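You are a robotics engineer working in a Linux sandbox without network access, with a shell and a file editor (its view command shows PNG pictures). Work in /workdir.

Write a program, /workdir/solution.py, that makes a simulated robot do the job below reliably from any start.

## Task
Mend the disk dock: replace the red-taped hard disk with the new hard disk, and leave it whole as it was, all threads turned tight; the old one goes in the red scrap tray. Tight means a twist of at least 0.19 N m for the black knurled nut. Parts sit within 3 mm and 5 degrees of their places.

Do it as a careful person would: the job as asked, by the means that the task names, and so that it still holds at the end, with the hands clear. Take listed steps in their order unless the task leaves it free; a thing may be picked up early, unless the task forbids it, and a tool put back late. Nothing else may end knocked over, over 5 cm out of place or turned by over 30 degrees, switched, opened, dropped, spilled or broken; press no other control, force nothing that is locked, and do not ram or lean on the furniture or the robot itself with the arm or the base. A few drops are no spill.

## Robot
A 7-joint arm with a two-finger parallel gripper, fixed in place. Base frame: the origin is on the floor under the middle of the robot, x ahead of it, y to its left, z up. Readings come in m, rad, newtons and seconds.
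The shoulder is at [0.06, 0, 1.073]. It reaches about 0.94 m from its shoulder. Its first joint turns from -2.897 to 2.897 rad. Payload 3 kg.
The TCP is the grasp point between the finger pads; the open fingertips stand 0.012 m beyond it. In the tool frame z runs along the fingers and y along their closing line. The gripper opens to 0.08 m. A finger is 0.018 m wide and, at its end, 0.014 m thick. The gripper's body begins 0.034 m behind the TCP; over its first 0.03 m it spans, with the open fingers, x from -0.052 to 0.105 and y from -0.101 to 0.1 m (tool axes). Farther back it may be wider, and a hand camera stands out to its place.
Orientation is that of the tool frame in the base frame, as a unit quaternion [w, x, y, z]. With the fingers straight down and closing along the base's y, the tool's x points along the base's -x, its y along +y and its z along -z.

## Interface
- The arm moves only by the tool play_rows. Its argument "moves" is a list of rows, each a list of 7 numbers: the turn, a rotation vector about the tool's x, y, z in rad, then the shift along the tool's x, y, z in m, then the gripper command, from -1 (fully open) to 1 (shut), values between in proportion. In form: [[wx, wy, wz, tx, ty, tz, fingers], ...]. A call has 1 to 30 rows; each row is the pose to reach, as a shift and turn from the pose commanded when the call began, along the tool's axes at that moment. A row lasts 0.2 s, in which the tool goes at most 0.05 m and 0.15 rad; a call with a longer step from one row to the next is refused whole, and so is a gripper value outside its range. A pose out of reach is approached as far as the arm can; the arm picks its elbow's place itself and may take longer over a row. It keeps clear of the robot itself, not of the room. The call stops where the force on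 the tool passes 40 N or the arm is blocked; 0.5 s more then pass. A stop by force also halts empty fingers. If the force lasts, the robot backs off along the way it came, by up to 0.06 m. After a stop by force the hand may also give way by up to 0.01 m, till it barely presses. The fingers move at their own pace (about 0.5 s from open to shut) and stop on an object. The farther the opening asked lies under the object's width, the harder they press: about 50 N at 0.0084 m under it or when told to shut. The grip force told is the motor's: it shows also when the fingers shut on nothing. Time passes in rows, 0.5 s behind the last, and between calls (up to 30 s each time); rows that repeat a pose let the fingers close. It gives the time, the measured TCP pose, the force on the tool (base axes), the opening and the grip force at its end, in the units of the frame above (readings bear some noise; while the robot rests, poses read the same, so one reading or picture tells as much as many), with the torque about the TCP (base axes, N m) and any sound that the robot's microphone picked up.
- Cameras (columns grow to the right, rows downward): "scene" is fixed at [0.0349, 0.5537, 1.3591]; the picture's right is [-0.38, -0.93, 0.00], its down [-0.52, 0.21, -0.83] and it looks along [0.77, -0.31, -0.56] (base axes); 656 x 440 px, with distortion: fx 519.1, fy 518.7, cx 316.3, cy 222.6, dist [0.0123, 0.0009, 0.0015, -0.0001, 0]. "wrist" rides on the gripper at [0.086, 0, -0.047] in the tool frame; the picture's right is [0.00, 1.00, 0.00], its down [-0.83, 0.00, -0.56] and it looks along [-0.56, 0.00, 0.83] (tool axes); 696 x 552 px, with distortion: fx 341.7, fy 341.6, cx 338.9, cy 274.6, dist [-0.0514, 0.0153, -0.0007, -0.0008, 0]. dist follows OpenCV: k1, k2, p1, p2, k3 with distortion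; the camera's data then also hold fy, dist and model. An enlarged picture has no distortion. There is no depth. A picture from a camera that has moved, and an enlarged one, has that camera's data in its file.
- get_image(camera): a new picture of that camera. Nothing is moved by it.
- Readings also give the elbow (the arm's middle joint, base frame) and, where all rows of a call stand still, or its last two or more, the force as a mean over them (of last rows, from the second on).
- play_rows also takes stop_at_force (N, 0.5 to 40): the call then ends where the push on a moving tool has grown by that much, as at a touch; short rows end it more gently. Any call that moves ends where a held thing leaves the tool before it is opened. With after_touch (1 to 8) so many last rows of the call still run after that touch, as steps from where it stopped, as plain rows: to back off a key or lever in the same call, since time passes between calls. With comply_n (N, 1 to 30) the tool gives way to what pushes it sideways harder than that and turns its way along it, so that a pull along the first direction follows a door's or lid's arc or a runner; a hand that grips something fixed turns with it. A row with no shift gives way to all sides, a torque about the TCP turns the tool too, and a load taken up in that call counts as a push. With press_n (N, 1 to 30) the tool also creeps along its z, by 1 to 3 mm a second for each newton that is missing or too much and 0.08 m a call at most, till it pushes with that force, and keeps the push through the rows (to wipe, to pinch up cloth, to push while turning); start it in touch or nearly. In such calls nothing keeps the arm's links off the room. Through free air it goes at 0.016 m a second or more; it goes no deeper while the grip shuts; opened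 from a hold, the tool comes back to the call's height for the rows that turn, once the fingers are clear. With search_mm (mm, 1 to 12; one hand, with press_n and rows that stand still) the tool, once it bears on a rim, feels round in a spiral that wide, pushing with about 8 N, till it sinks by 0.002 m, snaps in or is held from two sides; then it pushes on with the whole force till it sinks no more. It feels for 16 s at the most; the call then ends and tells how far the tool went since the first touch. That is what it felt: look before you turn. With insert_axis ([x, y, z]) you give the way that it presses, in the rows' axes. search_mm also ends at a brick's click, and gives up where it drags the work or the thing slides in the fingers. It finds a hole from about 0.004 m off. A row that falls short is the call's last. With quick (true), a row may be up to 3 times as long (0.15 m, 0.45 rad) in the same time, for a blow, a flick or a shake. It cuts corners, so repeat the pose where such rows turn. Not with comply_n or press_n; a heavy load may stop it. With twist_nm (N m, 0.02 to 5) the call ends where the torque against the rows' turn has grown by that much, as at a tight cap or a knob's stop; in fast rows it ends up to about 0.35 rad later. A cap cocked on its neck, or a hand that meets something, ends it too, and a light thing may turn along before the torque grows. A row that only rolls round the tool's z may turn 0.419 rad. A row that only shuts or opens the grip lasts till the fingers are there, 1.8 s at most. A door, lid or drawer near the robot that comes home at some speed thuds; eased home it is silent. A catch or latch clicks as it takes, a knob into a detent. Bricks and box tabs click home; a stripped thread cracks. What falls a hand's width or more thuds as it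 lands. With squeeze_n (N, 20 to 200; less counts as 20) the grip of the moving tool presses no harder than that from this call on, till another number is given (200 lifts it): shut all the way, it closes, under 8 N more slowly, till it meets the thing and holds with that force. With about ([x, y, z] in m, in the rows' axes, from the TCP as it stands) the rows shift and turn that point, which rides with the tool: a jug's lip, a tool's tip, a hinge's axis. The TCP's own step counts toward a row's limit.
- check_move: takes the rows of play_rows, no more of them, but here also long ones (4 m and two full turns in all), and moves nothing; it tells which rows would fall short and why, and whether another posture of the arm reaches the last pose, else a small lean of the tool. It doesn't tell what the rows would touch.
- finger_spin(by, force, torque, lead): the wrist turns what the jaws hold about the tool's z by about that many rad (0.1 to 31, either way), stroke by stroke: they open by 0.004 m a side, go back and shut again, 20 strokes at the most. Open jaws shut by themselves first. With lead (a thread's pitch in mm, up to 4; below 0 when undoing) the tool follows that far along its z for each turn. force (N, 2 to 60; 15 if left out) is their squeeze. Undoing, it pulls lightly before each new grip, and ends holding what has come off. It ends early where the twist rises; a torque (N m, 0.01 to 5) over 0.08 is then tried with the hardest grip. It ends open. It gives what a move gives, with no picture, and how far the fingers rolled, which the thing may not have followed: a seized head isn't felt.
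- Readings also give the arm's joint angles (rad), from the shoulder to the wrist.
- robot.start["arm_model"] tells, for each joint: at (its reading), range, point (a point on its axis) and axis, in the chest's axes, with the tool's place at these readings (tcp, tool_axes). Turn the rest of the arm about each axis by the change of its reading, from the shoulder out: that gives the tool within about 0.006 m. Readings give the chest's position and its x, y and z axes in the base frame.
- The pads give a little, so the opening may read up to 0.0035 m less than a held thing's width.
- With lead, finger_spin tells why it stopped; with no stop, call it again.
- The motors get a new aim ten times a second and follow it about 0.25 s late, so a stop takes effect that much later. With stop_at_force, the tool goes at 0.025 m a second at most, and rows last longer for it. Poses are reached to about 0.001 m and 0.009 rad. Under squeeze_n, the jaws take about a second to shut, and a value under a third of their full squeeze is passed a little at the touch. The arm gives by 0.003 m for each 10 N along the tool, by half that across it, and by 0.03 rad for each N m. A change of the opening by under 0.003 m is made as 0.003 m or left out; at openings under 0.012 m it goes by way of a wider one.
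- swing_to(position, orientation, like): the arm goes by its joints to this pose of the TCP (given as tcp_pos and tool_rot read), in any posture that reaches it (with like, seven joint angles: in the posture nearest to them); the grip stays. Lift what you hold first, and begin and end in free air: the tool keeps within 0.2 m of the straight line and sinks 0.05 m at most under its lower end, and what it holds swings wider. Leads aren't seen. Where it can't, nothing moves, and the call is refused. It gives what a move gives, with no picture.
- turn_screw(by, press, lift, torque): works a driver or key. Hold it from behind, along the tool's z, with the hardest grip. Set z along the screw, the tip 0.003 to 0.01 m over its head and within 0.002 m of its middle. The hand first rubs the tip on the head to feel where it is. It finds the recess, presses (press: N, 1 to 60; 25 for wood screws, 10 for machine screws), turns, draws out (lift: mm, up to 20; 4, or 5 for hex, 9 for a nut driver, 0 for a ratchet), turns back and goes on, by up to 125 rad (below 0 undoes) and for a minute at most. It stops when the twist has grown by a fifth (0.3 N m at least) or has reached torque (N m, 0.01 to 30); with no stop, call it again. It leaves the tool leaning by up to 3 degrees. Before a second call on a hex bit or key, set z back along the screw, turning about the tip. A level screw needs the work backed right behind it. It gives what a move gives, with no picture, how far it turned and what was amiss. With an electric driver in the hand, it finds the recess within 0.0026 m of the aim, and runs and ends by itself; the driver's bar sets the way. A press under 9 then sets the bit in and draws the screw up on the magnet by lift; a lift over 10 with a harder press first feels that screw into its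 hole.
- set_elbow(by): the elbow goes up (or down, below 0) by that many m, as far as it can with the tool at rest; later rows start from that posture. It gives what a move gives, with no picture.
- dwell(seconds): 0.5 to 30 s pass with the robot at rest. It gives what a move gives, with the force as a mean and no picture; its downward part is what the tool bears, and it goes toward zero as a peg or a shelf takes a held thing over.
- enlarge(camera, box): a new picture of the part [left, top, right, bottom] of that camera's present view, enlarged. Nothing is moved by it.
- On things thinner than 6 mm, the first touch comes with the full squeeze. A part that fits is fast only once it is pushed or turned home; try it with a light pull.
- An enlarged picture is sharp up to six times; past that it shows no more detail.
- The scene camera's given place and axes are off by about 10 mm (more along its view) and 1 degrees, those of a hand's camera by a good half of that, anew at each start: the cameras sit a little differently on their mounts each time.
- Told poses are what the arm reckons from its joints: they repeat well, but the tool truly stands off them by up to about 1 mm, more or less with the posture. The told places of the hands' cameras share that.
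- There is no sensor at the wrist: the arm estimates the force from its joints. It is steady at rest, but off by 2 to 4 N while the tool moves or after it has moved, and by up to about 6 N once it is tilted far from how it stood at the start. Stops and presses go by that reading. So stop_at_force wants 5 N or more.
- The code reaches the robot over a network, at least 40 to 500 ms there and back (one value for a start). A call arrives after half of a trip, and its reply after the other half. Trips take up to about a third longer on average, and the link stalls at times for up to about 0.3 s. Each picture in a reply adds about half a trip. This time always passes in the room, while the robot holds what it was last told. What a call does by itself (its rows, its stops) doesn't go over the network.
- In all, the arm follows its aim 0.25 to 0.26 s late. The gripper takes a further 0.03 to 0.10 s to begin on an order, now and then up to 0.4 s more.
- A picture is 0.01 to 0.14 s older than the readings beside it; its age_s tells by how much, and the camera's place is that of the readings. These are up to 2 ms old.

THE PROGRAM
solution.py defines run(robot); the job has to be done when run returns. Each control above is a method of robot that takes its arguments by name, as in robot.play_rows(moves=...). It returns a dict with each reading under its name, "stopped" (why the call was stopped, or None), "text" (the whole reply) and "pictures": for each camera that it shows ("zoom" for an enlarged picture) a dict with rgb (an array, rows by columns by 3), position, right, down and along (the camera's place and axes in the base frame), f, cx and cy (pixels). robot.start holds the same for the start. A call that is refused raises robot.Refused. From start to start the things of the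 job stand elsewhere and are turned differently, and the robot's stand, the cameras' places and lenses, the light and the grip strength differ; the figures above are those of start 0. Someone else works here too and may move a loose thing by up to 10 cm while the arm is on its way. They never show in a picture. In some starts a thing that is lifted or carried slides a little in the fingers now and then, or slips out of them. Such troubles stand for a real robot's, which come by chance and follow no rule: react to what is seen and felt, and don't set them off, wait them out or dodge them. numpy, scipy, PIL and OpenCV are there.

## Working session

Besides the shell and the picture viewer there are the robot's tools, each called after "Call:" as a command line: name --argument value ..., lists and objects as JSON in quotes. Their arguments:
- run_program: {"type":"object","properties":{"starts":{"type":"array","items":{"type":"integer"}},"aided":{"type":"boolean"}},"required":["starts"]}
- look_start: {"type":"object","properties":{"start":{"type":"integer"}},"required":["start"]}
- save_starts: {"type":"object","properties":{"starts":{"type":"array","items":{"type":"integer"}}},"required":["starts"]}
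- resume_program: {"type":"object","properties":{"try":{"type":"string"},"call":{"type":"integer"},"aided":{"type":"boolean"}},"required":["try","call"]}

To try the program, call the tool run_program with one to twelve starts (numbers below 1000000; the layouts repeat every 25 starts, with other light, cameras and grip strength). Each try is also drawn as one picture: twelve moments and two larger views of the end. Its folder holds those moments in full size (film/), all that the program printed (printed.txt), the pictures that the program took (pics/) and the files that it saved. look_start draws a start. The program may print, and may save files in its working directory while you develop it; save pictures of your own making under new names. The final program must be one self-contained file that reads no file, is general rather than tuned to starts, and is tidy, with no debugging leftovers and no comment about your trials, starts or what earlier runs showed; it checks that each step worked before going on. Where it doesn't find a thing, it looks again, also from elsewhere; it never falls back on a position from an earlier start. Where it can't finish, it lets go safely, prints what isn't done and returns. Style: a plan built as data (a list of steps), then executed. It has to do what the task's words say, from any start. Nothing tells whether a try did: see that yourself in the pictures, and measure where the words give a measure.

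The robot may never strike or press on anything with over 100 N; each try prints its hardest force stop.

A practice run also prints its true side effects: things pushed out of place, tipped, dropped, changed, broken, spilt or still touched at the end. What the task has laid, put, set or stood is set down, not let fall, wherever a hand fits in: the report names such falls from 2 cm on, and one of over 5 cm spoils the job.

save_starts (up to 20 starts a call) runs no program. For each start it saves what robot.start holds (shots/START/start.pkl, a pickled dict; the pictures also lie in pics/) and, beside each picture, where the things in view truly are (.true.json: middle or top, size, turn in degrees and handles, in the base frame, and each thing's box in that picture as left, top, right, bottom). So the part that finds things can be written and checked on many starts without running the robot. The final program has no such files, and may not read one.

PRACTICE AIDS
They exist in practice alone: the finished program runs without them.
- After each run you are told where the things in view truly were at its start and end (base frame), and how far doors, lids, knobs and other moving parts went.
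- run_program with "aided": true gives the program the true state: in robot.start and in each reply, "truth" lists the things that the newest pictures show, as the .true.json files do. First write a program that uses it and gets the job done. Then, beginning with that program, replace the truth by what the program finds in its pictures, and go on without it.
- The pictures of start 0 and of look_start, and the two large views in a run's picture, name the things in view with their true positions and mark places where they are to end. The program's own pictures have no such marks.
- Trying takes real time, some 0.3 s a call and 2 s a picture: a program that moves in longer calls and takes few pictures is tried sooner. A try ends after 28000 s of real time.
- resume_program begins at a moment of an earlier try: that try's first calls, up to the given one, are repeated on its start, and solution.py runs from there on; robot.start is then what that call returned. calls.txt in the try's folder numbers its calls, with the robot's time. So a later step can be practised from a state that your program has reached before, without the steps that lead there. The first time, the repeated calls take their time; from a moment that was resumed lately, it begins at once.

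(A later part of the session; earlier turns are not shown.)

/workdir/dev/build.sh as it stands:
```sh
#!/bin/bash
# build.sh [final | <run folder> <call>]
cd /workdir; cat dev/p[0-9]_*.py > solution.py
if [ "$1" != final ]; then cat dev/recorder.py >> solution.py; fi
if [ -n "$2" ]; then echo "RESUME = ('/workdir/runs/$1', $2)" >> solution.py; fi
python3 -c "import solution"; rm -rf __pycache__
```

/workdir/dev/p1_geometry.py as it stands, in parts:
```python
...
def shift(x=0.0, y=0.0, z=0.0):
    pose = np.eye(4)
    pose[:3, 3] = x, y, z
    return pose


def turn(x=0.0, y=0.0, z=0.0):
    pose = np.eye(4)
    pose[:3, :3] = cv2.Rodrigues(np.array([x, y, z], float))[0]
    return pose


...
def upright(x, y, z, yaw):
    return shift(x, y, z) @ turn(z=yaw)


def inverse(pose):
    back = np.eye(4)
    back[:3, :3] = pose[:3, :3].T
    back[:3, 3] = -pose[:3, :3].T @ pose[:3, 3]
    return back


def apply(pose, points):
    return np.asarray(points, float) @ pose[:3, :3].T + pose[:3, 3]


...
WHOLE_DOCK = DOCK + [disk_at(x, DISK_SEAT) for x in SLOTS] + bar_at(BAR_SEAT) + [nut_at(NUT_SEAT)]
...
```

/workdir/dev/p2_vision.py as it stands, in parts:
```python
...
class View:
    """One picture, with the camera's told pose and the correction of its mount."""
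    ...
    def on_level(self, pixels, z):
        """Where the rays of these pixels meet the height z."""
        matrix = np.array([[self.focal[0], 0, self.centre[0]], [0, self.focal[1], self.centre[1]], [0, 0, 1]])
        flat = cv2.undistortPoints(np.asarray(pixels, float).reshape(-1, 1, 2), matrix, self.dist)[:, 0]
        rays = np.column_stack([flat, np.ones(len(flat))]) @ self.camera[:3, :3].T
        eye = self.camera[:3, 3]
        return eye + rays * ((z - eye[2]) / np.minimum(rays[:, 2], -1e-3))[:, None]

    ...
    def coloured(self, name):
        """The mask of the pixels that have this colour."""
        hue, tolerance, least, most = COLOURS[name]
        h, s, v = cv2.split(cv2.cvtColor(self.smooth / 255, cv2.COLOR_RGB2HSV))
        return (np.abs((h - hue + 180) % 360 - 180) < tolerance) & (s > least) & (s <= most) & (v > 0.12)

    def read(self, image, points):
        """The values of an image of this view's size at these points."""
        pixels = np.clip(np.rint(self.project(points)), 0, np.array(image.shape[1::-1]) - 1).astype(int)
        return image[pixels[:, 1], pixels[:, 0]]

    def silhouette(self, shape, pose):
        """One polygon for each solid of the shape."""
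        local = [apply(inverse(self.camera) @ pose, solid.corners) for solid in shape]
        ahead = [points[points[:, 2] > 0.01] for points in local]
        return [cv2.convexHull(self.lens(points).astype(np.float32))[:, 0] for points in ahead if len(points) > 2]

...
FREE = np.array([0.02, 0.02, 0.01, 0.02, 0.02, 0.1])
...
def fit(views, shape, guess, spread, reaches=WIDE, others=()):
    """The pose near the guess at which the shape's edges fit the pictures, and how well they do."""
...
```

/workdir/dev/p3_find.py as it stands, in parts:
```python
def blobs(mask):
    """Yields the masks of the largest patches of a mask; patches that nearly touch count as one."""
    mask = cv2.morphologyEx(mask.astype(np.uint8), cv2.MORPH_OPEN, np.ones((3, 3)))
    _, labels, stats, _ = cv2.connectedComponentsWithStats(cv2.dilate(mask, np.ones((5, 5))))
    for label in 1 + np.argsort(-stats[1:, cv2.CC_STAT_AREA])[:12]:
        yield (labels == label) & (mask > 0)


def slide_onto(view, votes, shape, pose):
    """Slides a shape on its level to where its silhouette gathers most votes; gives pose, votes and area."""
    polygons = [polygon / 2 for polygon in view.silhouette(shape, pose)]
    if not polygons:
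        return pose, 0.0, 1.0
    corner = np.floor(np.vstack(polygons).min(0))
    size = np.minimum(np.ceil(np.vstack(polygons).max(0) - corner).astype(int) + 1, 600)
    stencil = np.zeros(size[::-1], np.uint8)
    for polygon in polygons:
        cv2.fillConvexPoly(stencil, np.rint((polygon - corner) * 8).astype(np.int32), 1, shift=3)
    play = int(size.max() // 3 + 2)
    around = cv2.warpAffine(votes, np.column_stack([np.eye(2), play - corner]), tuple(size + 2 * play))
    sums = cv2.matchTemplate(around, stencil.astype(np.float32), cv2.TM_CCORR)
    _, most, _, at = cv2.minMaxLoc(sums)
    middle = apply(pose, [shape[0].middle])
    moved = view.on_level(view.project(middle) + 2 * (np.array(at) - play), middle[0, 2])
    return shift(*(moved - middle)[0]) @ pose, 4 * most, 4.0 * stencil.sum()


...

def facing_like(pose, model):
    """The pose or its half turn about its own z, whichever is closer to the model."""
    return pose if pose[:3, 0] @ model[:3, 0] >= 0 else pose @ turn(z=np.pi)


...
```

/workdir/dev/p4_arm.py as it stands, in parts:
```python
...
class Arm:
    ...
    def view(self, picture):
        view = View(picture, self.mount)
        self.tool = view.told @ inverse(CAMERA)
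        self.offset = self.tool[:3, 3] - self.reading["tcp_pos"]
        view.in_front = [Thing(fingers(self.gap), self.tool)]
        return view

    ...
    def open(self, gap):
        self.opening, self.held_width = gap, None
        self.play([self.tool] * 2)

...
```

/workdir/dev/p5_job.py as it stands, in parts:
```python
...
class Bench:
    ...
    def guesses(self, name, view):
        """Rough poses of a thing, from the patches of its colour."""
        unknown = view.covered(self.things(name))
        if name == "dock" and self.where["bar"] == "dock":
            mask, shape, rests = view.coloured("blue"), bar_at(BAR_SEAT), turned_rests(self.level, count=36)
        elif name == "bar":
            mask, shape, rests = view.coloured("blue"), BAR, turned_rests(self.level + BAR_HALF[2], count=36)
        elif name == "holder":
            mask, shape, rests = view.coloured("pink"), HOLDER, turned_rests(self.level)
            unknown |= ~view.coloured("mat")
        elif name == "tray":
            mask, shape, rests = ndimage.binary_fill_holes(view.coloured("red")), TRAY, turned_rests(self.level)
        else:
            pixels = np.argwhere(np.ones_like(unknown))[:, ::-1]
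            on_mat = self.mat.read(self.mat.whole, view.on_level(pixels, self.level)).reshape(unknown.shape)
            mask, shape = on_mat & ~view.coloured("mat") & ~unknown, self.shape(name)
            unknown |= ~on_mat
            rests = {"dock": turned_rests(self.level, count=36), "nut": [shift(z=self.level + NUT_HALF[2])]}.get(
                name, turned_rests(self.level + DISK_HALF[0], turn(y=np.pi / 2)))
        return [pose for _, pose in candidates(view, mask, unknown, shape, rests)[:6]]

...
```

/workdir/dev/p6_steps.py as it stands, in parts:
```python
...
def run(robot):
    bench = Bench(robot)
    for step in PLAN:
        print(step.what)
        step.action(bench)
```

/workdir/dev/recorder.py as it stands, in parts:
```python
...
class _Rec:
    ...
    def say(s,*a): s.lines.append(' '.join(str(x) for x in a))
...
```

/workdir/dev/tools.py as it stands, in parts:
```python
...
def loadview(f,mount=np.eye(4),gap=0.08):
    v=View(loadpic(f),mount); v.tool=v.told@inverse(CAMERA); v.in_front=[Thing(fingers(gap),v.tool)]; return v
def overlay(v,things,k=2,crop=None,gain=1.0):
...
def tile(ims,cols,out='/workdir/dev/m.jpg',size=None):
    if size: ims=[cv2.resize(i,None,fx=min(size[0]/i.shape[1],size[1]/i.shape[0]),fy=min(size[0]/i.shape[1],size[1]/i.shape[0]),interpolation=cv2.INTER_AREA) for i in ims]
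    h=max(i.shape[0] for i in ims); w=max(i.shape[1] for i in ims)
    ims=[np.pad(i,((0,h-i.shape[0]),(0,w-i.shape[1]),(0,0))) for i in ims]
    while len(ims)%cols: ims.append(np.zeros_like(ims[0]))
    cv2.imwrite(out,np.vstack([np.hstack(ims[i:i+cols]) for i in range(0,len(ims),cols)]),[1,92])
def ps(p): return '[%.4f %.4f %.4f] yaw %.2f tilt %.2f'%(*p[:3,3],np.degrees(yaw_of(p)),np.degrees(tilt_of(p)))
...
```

View /workdir/dev/m.jpg

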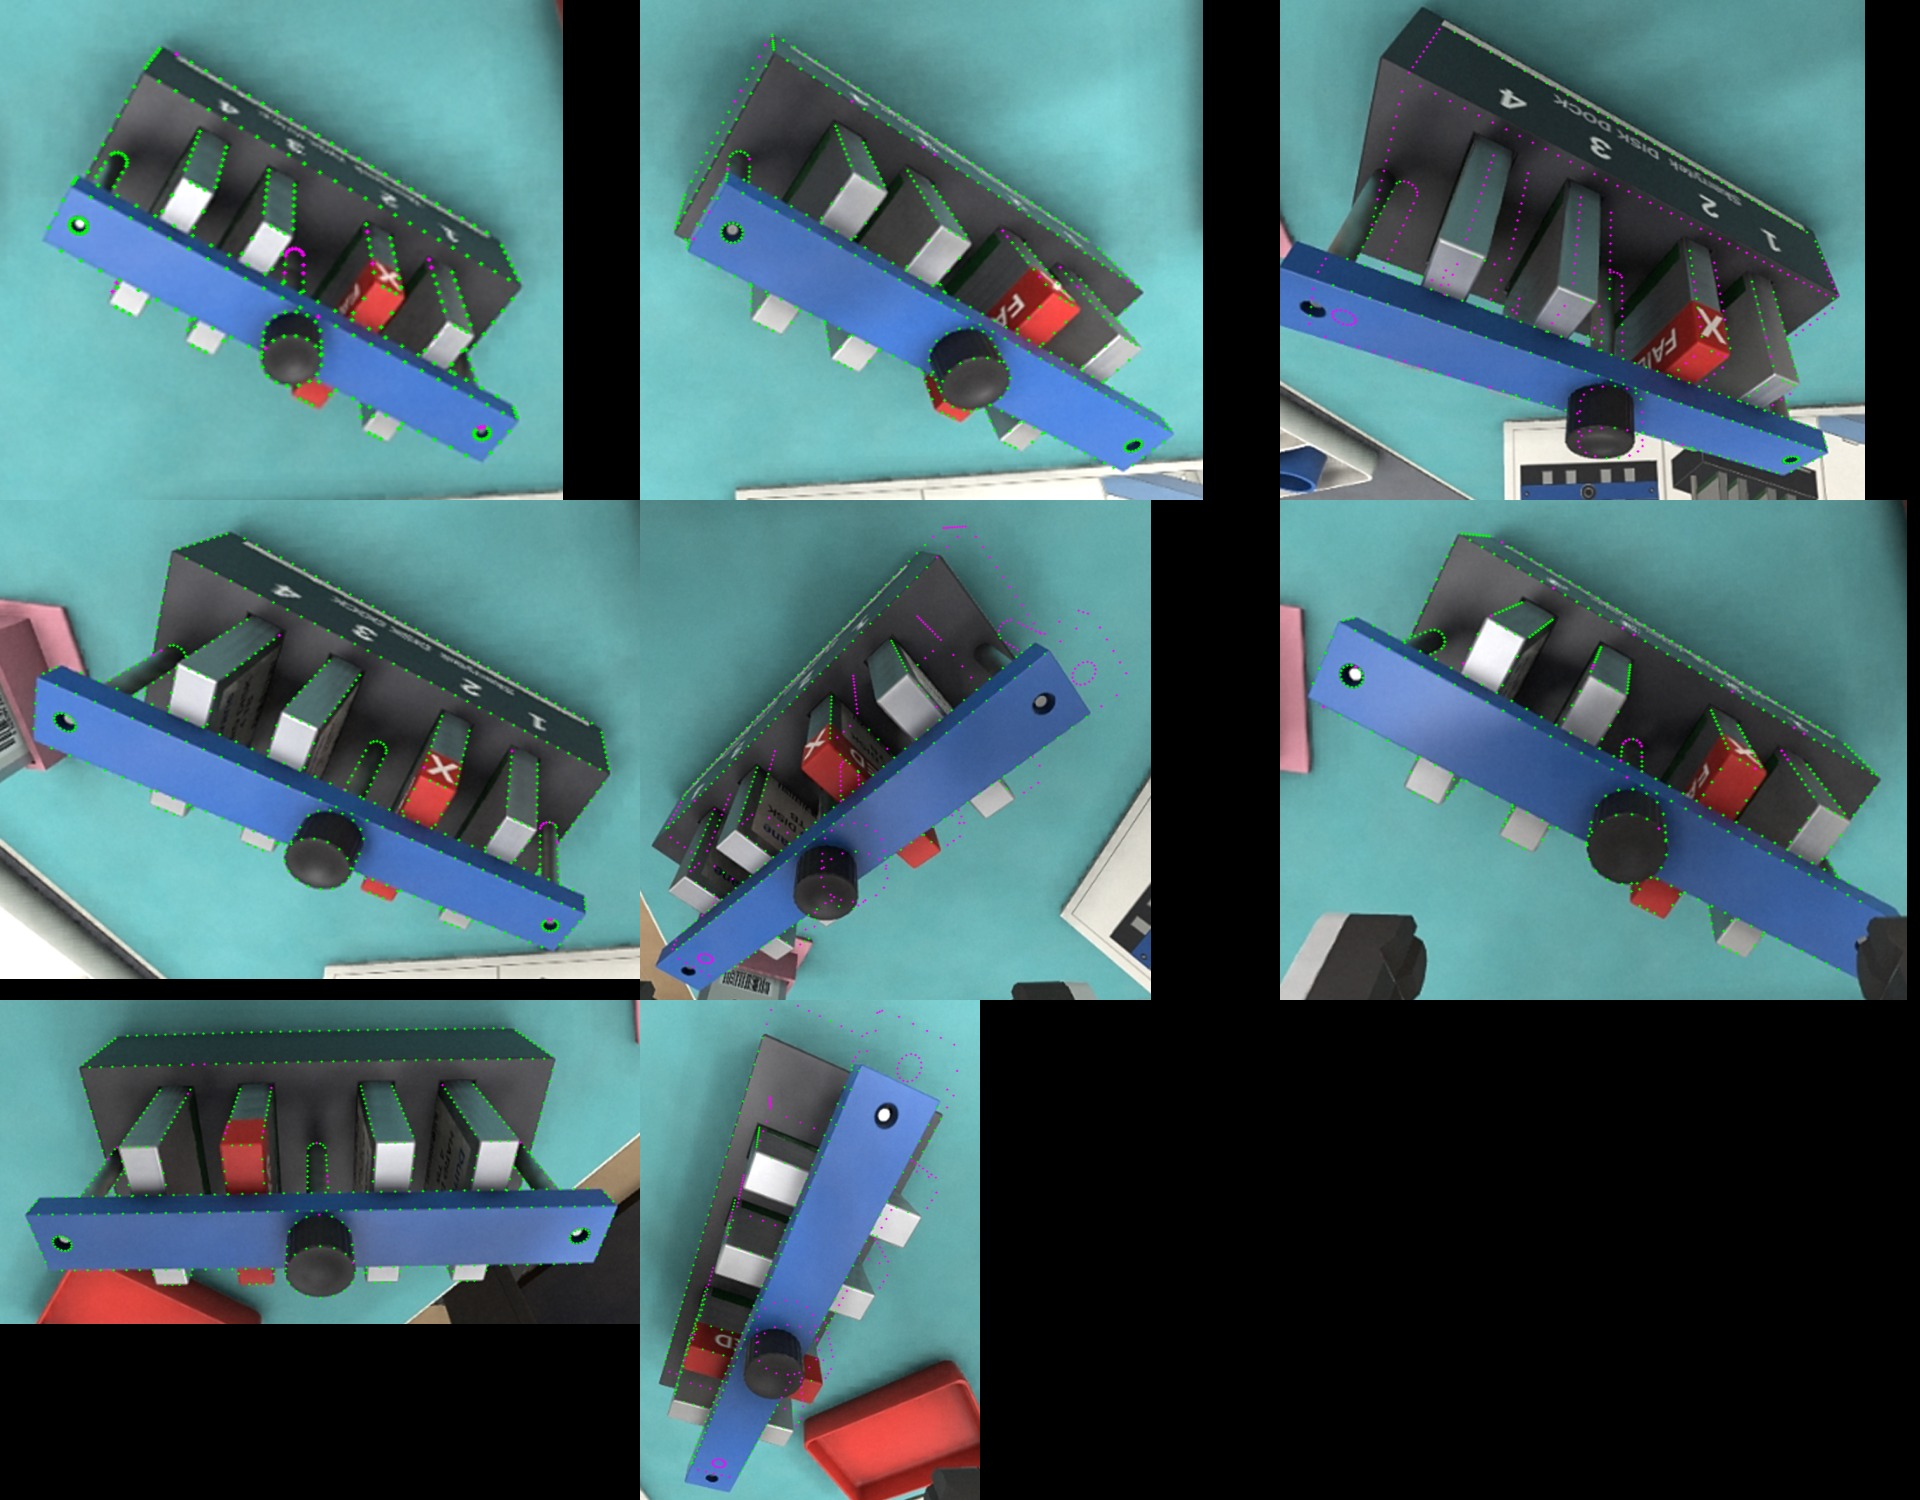

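```bash
cd /workdir && cat >> dev/tools.py <<'E'
import builtins; pr=builtins.print
E
cat > /tmp/t.py <<'E'
exec(open('/workdir/dev/tools.py').read())
rec=run(None,'/workdir/runs/009_start0')
b=rec.bench
ims=[]
for f in sorted(glob.glob('runs/009_start0/pics/*wrist.png'))[1:]:
    v=loadview(f)
    gs=b.guesses('dock',v)[:3]
    fs=[fit([v],WHOLE_DOCK,g,FREE) for g in gs]
    pr(f)
    for g,(p,q) in zip(gs,fs): pr('  ',ps(g),'->',ps(p),round(q,2))
    v.rgb=v.rgb.copy(); v.rgb[v.coloured('blue')]=(0,0,120)
    ims.append(overlay(v,[(WHOLE_DOCK,gs[0])],2,'auto',1.4))
tile(ims,4,size=(450,400))
E
python3 /tmp/t.py
```

```text
runs/009_start0/pics/002_wrist.png
   [0.7398 0.2961 0.7400] yaw 80.00 tilt 0.00 -> [0.7406 0.2971 0.7414] yaw 82.65 tilt 0.74 0.9
   [0.7398 0.2961 0.7400] yaw 85.00 tilt 0.00 -> [0.7406 0.2972 0.7414] yaw 82.65 tilt 0.75 0.9
   [0.7428 0.2952 0.7400] yaw 75.00 tilt 0.00 -> [0.7406 0.2972 0.7414] yaw 82.65 tilt 0.75 0.92
runs/009_start0/pics/005_wrist.png
   [0.7420 0.2931 0.7400] yaw 80.00 tilt 0.00 -> [0.7396 0.2956 0.7422] yaw 82.78 tilt 0.73 0.94
   [0.7395 0.2947 0.7400] yaw 85.00 tilt 0.00 -> [0.7396 0.2956 0.7422] yaw 82.78 tilt 0.73 0.94
   [0.7425 0.2919 0.7400] yaw 75.00 tilt 0.00 -> [0.7396 0.2956 0.7422] yaw 82.78 tilt 0.73 0.94
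runs/009_start0/pics/007_wrist.png
   [0.7423 0.3027 0.7400] yaw 85.00 tilt 0.00 -> [0.7466 0.3025 0.7370] yaw 83.16 tilt 0.90 0.19
   [0.7442 0.3035 0.7400] yaw 80.00 tilt 0.00 -> [0.7461 0.3039 0.7379] yaw 80.22 tilt 1.57 0.15
   [0.7391 0.2836 0.7400] yaw 85.00 tilt 0.00 -> [0.7411 0.2865 0.7458] yaw 86.21 tilt 4.57 0.14
runs/009_start0/pics/009_wrist.png
   [0.7416 0.2952 0.7400] yaw 80.00 tilt 0.00 -> [0.7418 0.2956 0.7403] yaw 82.72 tilt 0.87 0.93
   [0.7400 0.2948 0.7400] yaw 85.00 tilt 0.00 -> [0.7418 0.2956 0.7403] yaw 82.72 tilt 0.87 0.93
   [0.7433 0.2955 0.7400] yaw 75.00 tilt 0.00 -> [0.7418 0.2956 0.7403] yaw 82.72 tilt 0.87 0.93
runs/009_start0/pics/012_wrist.png
   [0.7424 0.3062 0.7400] yaw 80.00 tilt 0.00 -> [0.7443 0.3056 0.7408] yaw 82.66 tilt 0.56 0.15
   [0.7449 0.3082 0.7400] yaw 85.00 tilt 0.00 -> [0.7444 0.3070 0.7424] yaw 82.37 tilt 1.05 0.11
   [0.7399 0.3042 0.7400] yaw 75.00 tilt 0.00 -> [0.7422 0.3055 0.7431] yaw 78.25 tilt 1.42 0.13
runs/009_start0/pics/014_wrist.png
   [0.7414 0.2938 0.7400] yaw 80.00 tilt 0.00 -> [0.7404 0.2954 0.7406] yaw 82.61 tilt 0.75 0.95
   [0.7387 0.2939 0.7400] yaw 85.00 tilt 0.00 -> [0.7404 0.2954 0.7406] yaw 82.61 tilt 0.75 0.95
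   [0.7418 0.2928 0.7400] yaw 75.00 tilt 0.00 -> [0.7404 0.2954 0.7406] yaw 82.61 tilt 0.75 0.96
runs/009_start0/pics/018_wrist.png
   [0.7368 0.2880 0.7400] yaw 80.00 tilt 0.00 -> [0.7358 0.2894 0.7411] yaw 82.76 tilt 0.62 0.94
   [0.7356 0.2892 0.7400] yaw 85.00 tilt 0.00 -> [0.7358 0.2894 0.7411] yaw 82.76 tilt 0.62 0.94
   [0.7368 0.2880 0.7400] yaw 75.00 tilt 0.00 -> [0.7358 0.2894 0.7411] yaw 82.76 tilt 0.62 0.94
runs/009_start0/pics/020_wrist.png
   [0.7342 0.2799 0.7400] yaw 85.00 tilt 0.00 -> [0.7345 0.2798 0.7405] yaw 82.60 tilt 0.44 0.13
```

View /workdir/dev/m.jpg

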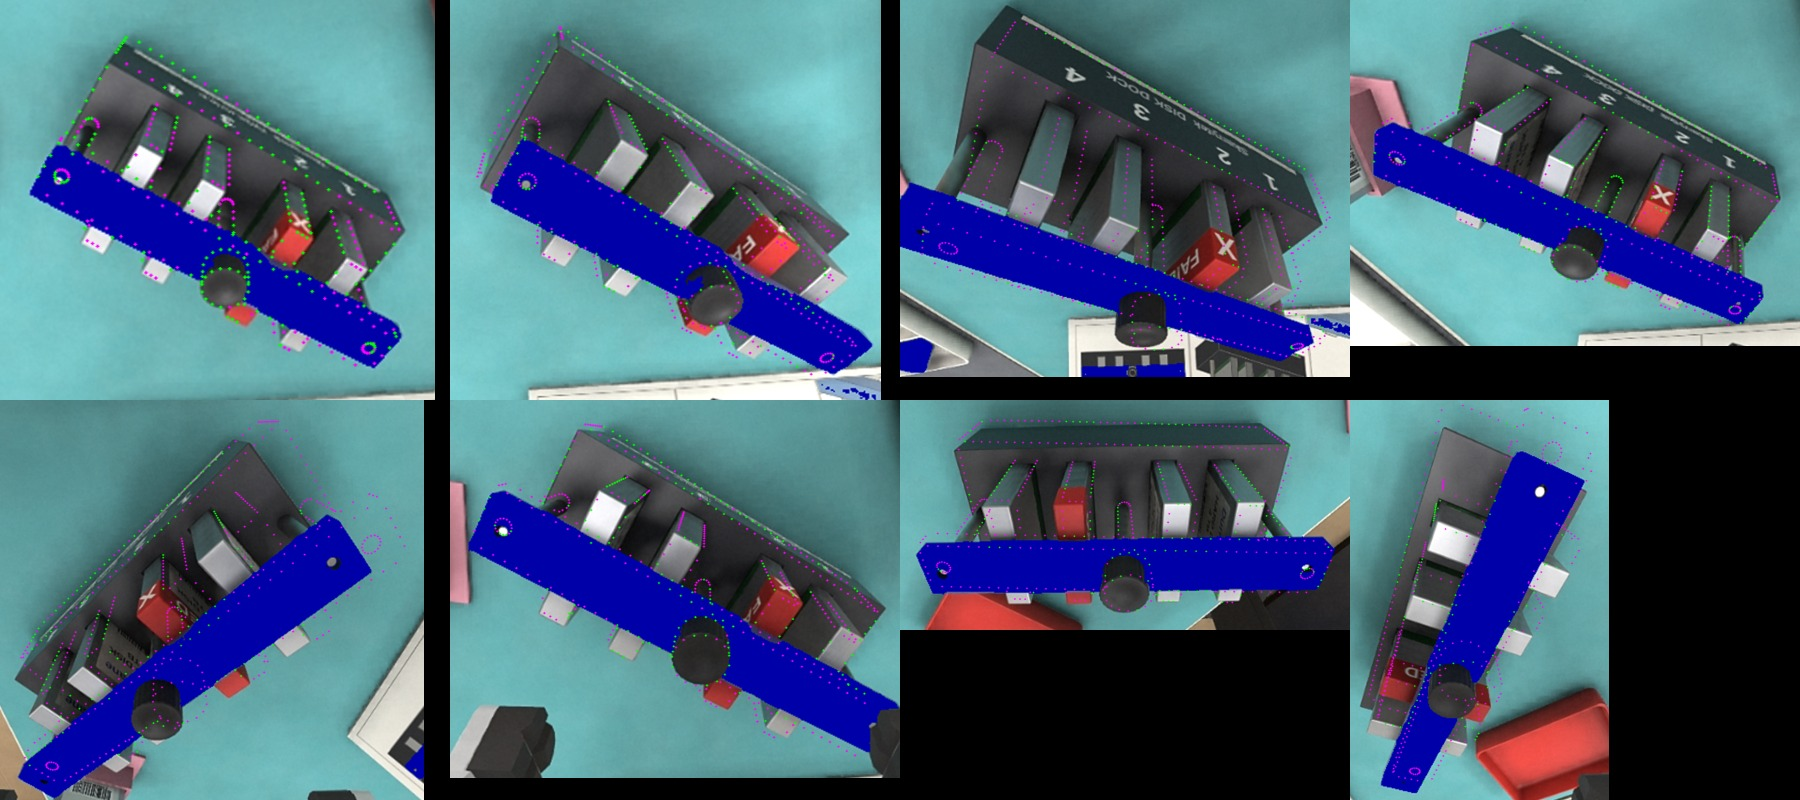

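```bash
cd /workdir && python3 - <<'E'
import re
s=open('dev/p3_find.py').read()
a=s.index('def slide_onto'); b=s.index('def facing_like')
s=s[:a]+'''def gathered(view, votes, shape, pose):
    """The votes inside a shape's silhouette, and its area; there is a vote for every second row and column."""
    stencil = np.zeros(votes.shape, np.uint8)
    for polygon in view.silhouette(shape, pose):
        cv2.fillConvexPoly(stencil, np.rint(4 * polygon).astype(np.int32), 1, shift=3)
    area = 4.0 * cv2.countNonZero(stencil)
    return cv2.mean(votes, stencil)[0] * area, area


def slide_onto(view, votes, shape, pose, steps):
    """Slides and turns a shape on its level, as long as its silhouette gathers more votes."""
    most, span = gathered(view, votes, shape, pose)[0], np.linalg.norm(shape[0].half)
    level_axes = [axis for axis in pose[:3, :3].T if abs(axis[2]) < 0.5]
    for step in steps:
        for _ in range(12):
            about = shift(*pose[:3, 3])
            moves = [about @ turn(z=way * step / span) @ inverse(about) for way in (-1, 1)]
            moves += [shift(*way * step * axis) for axis in level_axes for way in (-1, 1)]
            sums = [gathered(view, votes, shape, move @ pose)[0] for move in moves]
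            if max(sums) <= most:
                break
            most, move = max(sums), moves[np.argmax(sums)]
            pose, level_axes = move @ pose, [move[:3, :3] @ axis for axis in level_axes]
    return most, pose


def candidates(view, mask, unknown, shape, rests):
    """Poses at which the shape would explain a patch of the mask, the best first.

    rests are poses that the shape may have when it is at x = y = 0; unknown pixels have no say.
    """
    votes = np.where(mask, 1, np.where(unknown, 0, -1))[::2, ::2].astype(np.float32)
    found = []
    for blob in blobs(mask):
        pixel, size, rough = np.argwhere(blob).mean(0)[::-1], blob.sum(), []
        for rest in rests:
            x, y, _ = view.on_level([pixel], apply(rest, shape[0].middle)[2])[0]
            area = gathered(view, votes, shape, shift(x, y) @ rest)[1]
            if np.hypot(x, y) < 1.15 and 0.15 * area < size < 2.5 * area:
                rough.append(slide_onto(view, votes, shape, shift(x, y) @ rest, (0.016, 0.008)))
        for _, pose in sorted(rough, key=lambda pair: -pair[0])[:2]:
            most, pose = slide_onto(view, votes, shape, pose, (0.004, 0.002, 0.004, 0.001))
            found.append((most / max(gathered(view, votes, shape, pose)[1], size), pose))
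    return [pose for score, pose in sorted(found, key=lambda pair: -pair[0]) if score > 0.15]


def turned_rests(z, lying=np.eye(4)):
    return [upright(0, 0, z, yaw) @ lying for yaw in np.linspace(0, np.pi, 6, endpoint=False)]


'''+s[b:]
open('dev/p3_find.py','w').write(s)
s=open('dev/p5_job.py').read()
s=s.replace(', count=36','').replace("return [pose for _, pose in candidates(view, mask, unknown, shape, rests)[:6]]","return candidates(view, mask, unknown, shape, rests)[:6]")
open('dev/p5_job.py','w').write(s)
E
time python3 /tmp/t.py; ls shots/3 shots/3/pics; cat > /tmp/t2.py <<'E'
exec(open('/workdir/dev/tools.py').read())
import time
class R: pass
for i in range(25):
    r=R(); r.start=pickle.load(open(f'shots/{i}/start.pkl','rb')); b=Bench(r)
    tr=json.load(open(glob.glob(f'shots/{i}/pics/*scene.true.json')[0]))
    tr=tr if isinstance(tr,list) else tr['things']
    d=[t for t in tr if t['name']=='disk dock']
    t0=time.time(); out=[]
    for c in ('scene','wrist'):
        g=b.guesses('dock',View(r.start['pictures'][c]))
        out.append(round(np.linalg.norm(g[0][:2,3]-d[0]['centre'][:2]),3) if g and d else None)
    pr(i,*out,round(time.time()-t0,2),end=' | ')
E
python3 /tmp/t2.py
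```

```text
runs/009_start0/pics/002_wrist.png
   [0.7413 0.2966 0.7397] yaw 81.82 tilt 0.00 -> [0.7406 0.2972 0.7414] yaw 82.65 tilt 0.75 0.9
   [0.7406 0.2987 0.7397] yaw 81.74 tilt 0.00 -> [0.7406 0.2972 0.7413] yaw 82.65 tilt 0.74 0.9
runs/009_start0/pics/005_wrist.png
   [0.7406 0.2944 0.7397] yaw 82.26 tilt 0.00 -> [0.7396 0.2956 0.7422] yaw 82.78 tilt 0.73 0.94
   [0.7402 0.2954 0.7397] yaw 82.34 tilt 0.00 -> [0.7396 0.2956 0.7422] yaw 82.78 tilt 0.73 0.94
runs/009_start0/pics/007_wrist.png
   [0.7418 0.2931 0.7397] yaw 81.74 tilt 0.00 -> [0.7406 0.2948 0.7416] yaw 82.98 tilt 0.80 0.62
   [0.7421 0.2933 0.7397] yaw 82.70 tilt 0.00 -> [0.7406 0.2948 0.7416] yaw 82.98 tilt 0.80 0.59
   [0.8007 0.4228 0.7397] yaw 53.22 tilt 0.00 -> [0.8051 0.4185 0.7456] yaw 51.39 tilt 4.56 0.24
runs/009_start0/pics/009_wrist.png
   [0.7419 0.2956 0.7397] yaw 81.82 tilt 0.00 -> [0.7418 0.2956 0.7403] yaw 82.72 tilt 0.87 0.93
   [0.7414 0.2957 0.7397] yaw 81.74 tilt 0.00 -> [0.7418 0.2956 0.7403] yaw 82.72 tilt 0.87 0.93
runs/009_start0/pics/012_wrist.png
   [0.7420 0.2912 0.7397] yaw 82.85 tilt 0.00 -> [0.7426 0.2914 0.7410] yaw 82.71 tilt 0.67 0.98
   [0.7416 0.2912 0.7397] yaw 82.78 tilt 0.00 -> [0.7426 0.2914 0.7410] yaw 82.71 tilt 0.67 0.98
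runs/009_start0/pics/014_wrist.png
   [0.7410 0.2946 0.7397] yaw 82.34 tilt 0.00 -> [0.7404 0.2954 0.7406] yaw 82.61 tilt 0.75 0.95
   [0.7405 0.2947 0.7397] yaw 82.78 tilt 0.00 -> [0.7404 0.2954 0.7406] yaw 82.61 tilt 0.75 0.95
   [0.9830 0.4244 0.7397] yaw 31.55 tilt 0.00 -> [0.9755 0.4208 0.7504] yaw 30.50 tilt 1.95 0.04
runs/009_start0/pics/018_wrist.png
   [0.7357 0.2892 0.7397] yaw 81.74 tilt 0.00 -> [0.7358 0.2894 0.7411] yaw 82.76 tilt 0.62 0.94
   [0.7357 0.2892 0.7397] yaw 81.82 tilt 0.00 -> [0.7358 0.2894 0.7411] yaw 82.76 tilt 0.62 0.94
runs/009_start0/pics/020_wrist.png
   [0.7359 0.2938 0.7397] yaw 83.22 tilt 0.00 -> [0.7362 0.2938 0.7409] yaw 82.66 tilt 0.45 0.92
   [0.7364 0.2937 0.7397] yaw 82.78 tilt 0.00 -> [0.7362 0.2938 0.7409] yaw 82.66 tilt 0.45 0.92
shots/3:
pics
start.pkl

shots/3/pics:
000_scene.json
000_scene.png
000_scene.true.json
000_wrist.json
000_wrist.png
000_wrist.true.json
0 0.017 0.011 0.52 | 1 0.035 0.008 0.76 | 2 0.026 0.017 0.53 | 3 0.009 0.005 0.78 | 4 0.036 0.014 0.69 | 5 0.017 None 0.33 | 6 0.017 0.002 0.68 | 7 0.016 0.01 0.66 | 8 0.023 0.704 0.53 | 9 0.02 0.02 0.47 | 10 0.021 0.002 0.8 | 11 0.008 0.02 0.44 | 12 0.005 0.033 0.36 | 13 0.014 0.049 0.32 | 14 0.024 0.336 0.36 | 15 0.005 None 0.43 | 16 0.031 0.007 0.62 | 17 0.027 0.004 0.62 | 18 0.034 0.009 0.38 | 19 0.008 0.007 0.34 | 20 0.023 None 0.35 | 21 0.007 0.007 0.37 | 22 0.006 0.009 0.6 | 23 0.008 0.004 0.47 | 24 0.012 0.006 0.55 | 
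real	0m7.188s
user	0m7.238s
sys	0m0.184s
```

```bash
cd /workdir && dev/build.sh
```

```text
(no output)
```

Call:
run_program --starts '[0]' --aided true

```text
start 0: the program ran to its end; ended at 609 s after 186 calls; force stops 0; side effects: none; picture: runs/010_start0/film.png
truly, at the start (base frame, m): disk dock middle [0.737, 0.29, 0.807], turned -98.0 degrees; blue hold-down bar middle [0.737, 0.29, 0.861], turned -98.0 degrees; hard disk middle [0.746, 0.356, 0.804], turned -98.0 degrees; hard disk middle [0.804, 0.087, 0.796], turned -75.0 degrees; hard disk middle [0.734, 0.263, 0.804], turned -98.0 degrees; hard disk middle [0.728, 0.225, 0.804], turned -98.0 degrees; black knurled nut middle [0.737, 0.29, 0.876], turned -98.0 degrees; red-taped hard disk middle [0.741, 0.318, 0.804], turned -98.0 degrees; red scrap tray top [0.575, 0.452, 0.744], turned -45.0 degrees
truly, at the end (base frame, m): disk dock middle [0.737, 0.29, 0.807], turned -97.0 degrees; blue hold-down bar middle [0.737, 0.291, 0.861], turned -97.0 degrees; hard disk middle [0.745, 0.356, 0.804], turned -97.0 degrees; hard disk middle [0.74, 0.318, 0.804], turned -98.0 degrees; hard disk middle [0.733, 0.263, 0.804], turned -97.0 degrees; hard disk middle [0.728, 0.225, 0.804], turned -97.0 degrees; black knurled nut middle [0.737, 0.29, 0.876], turned 57.0 degrees; red-taped hard disk middle [0.574, 0.454, 0.751], turned 76.0 degrees; red scrap tray top [0.575, 0.452, 0.744], turned -45.0 degrees; disk holder middle [0.804, 0.087, 0.756], turned -75.0 degrees; red scrap tray middle [0.575, 0.452, 0.755], turned -45.0 degrees; leaflet middle [0.971, 0.52, 0.873], turned -62.0 degrees
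find the dock and its red-taped disk
unscrew the nut and set it aside
lift off the bar and set it aside
lay the red-taped disk in the scrap tray
push the new disk home in the free slot
put the bar back on its pins
screw the nut on tight
```

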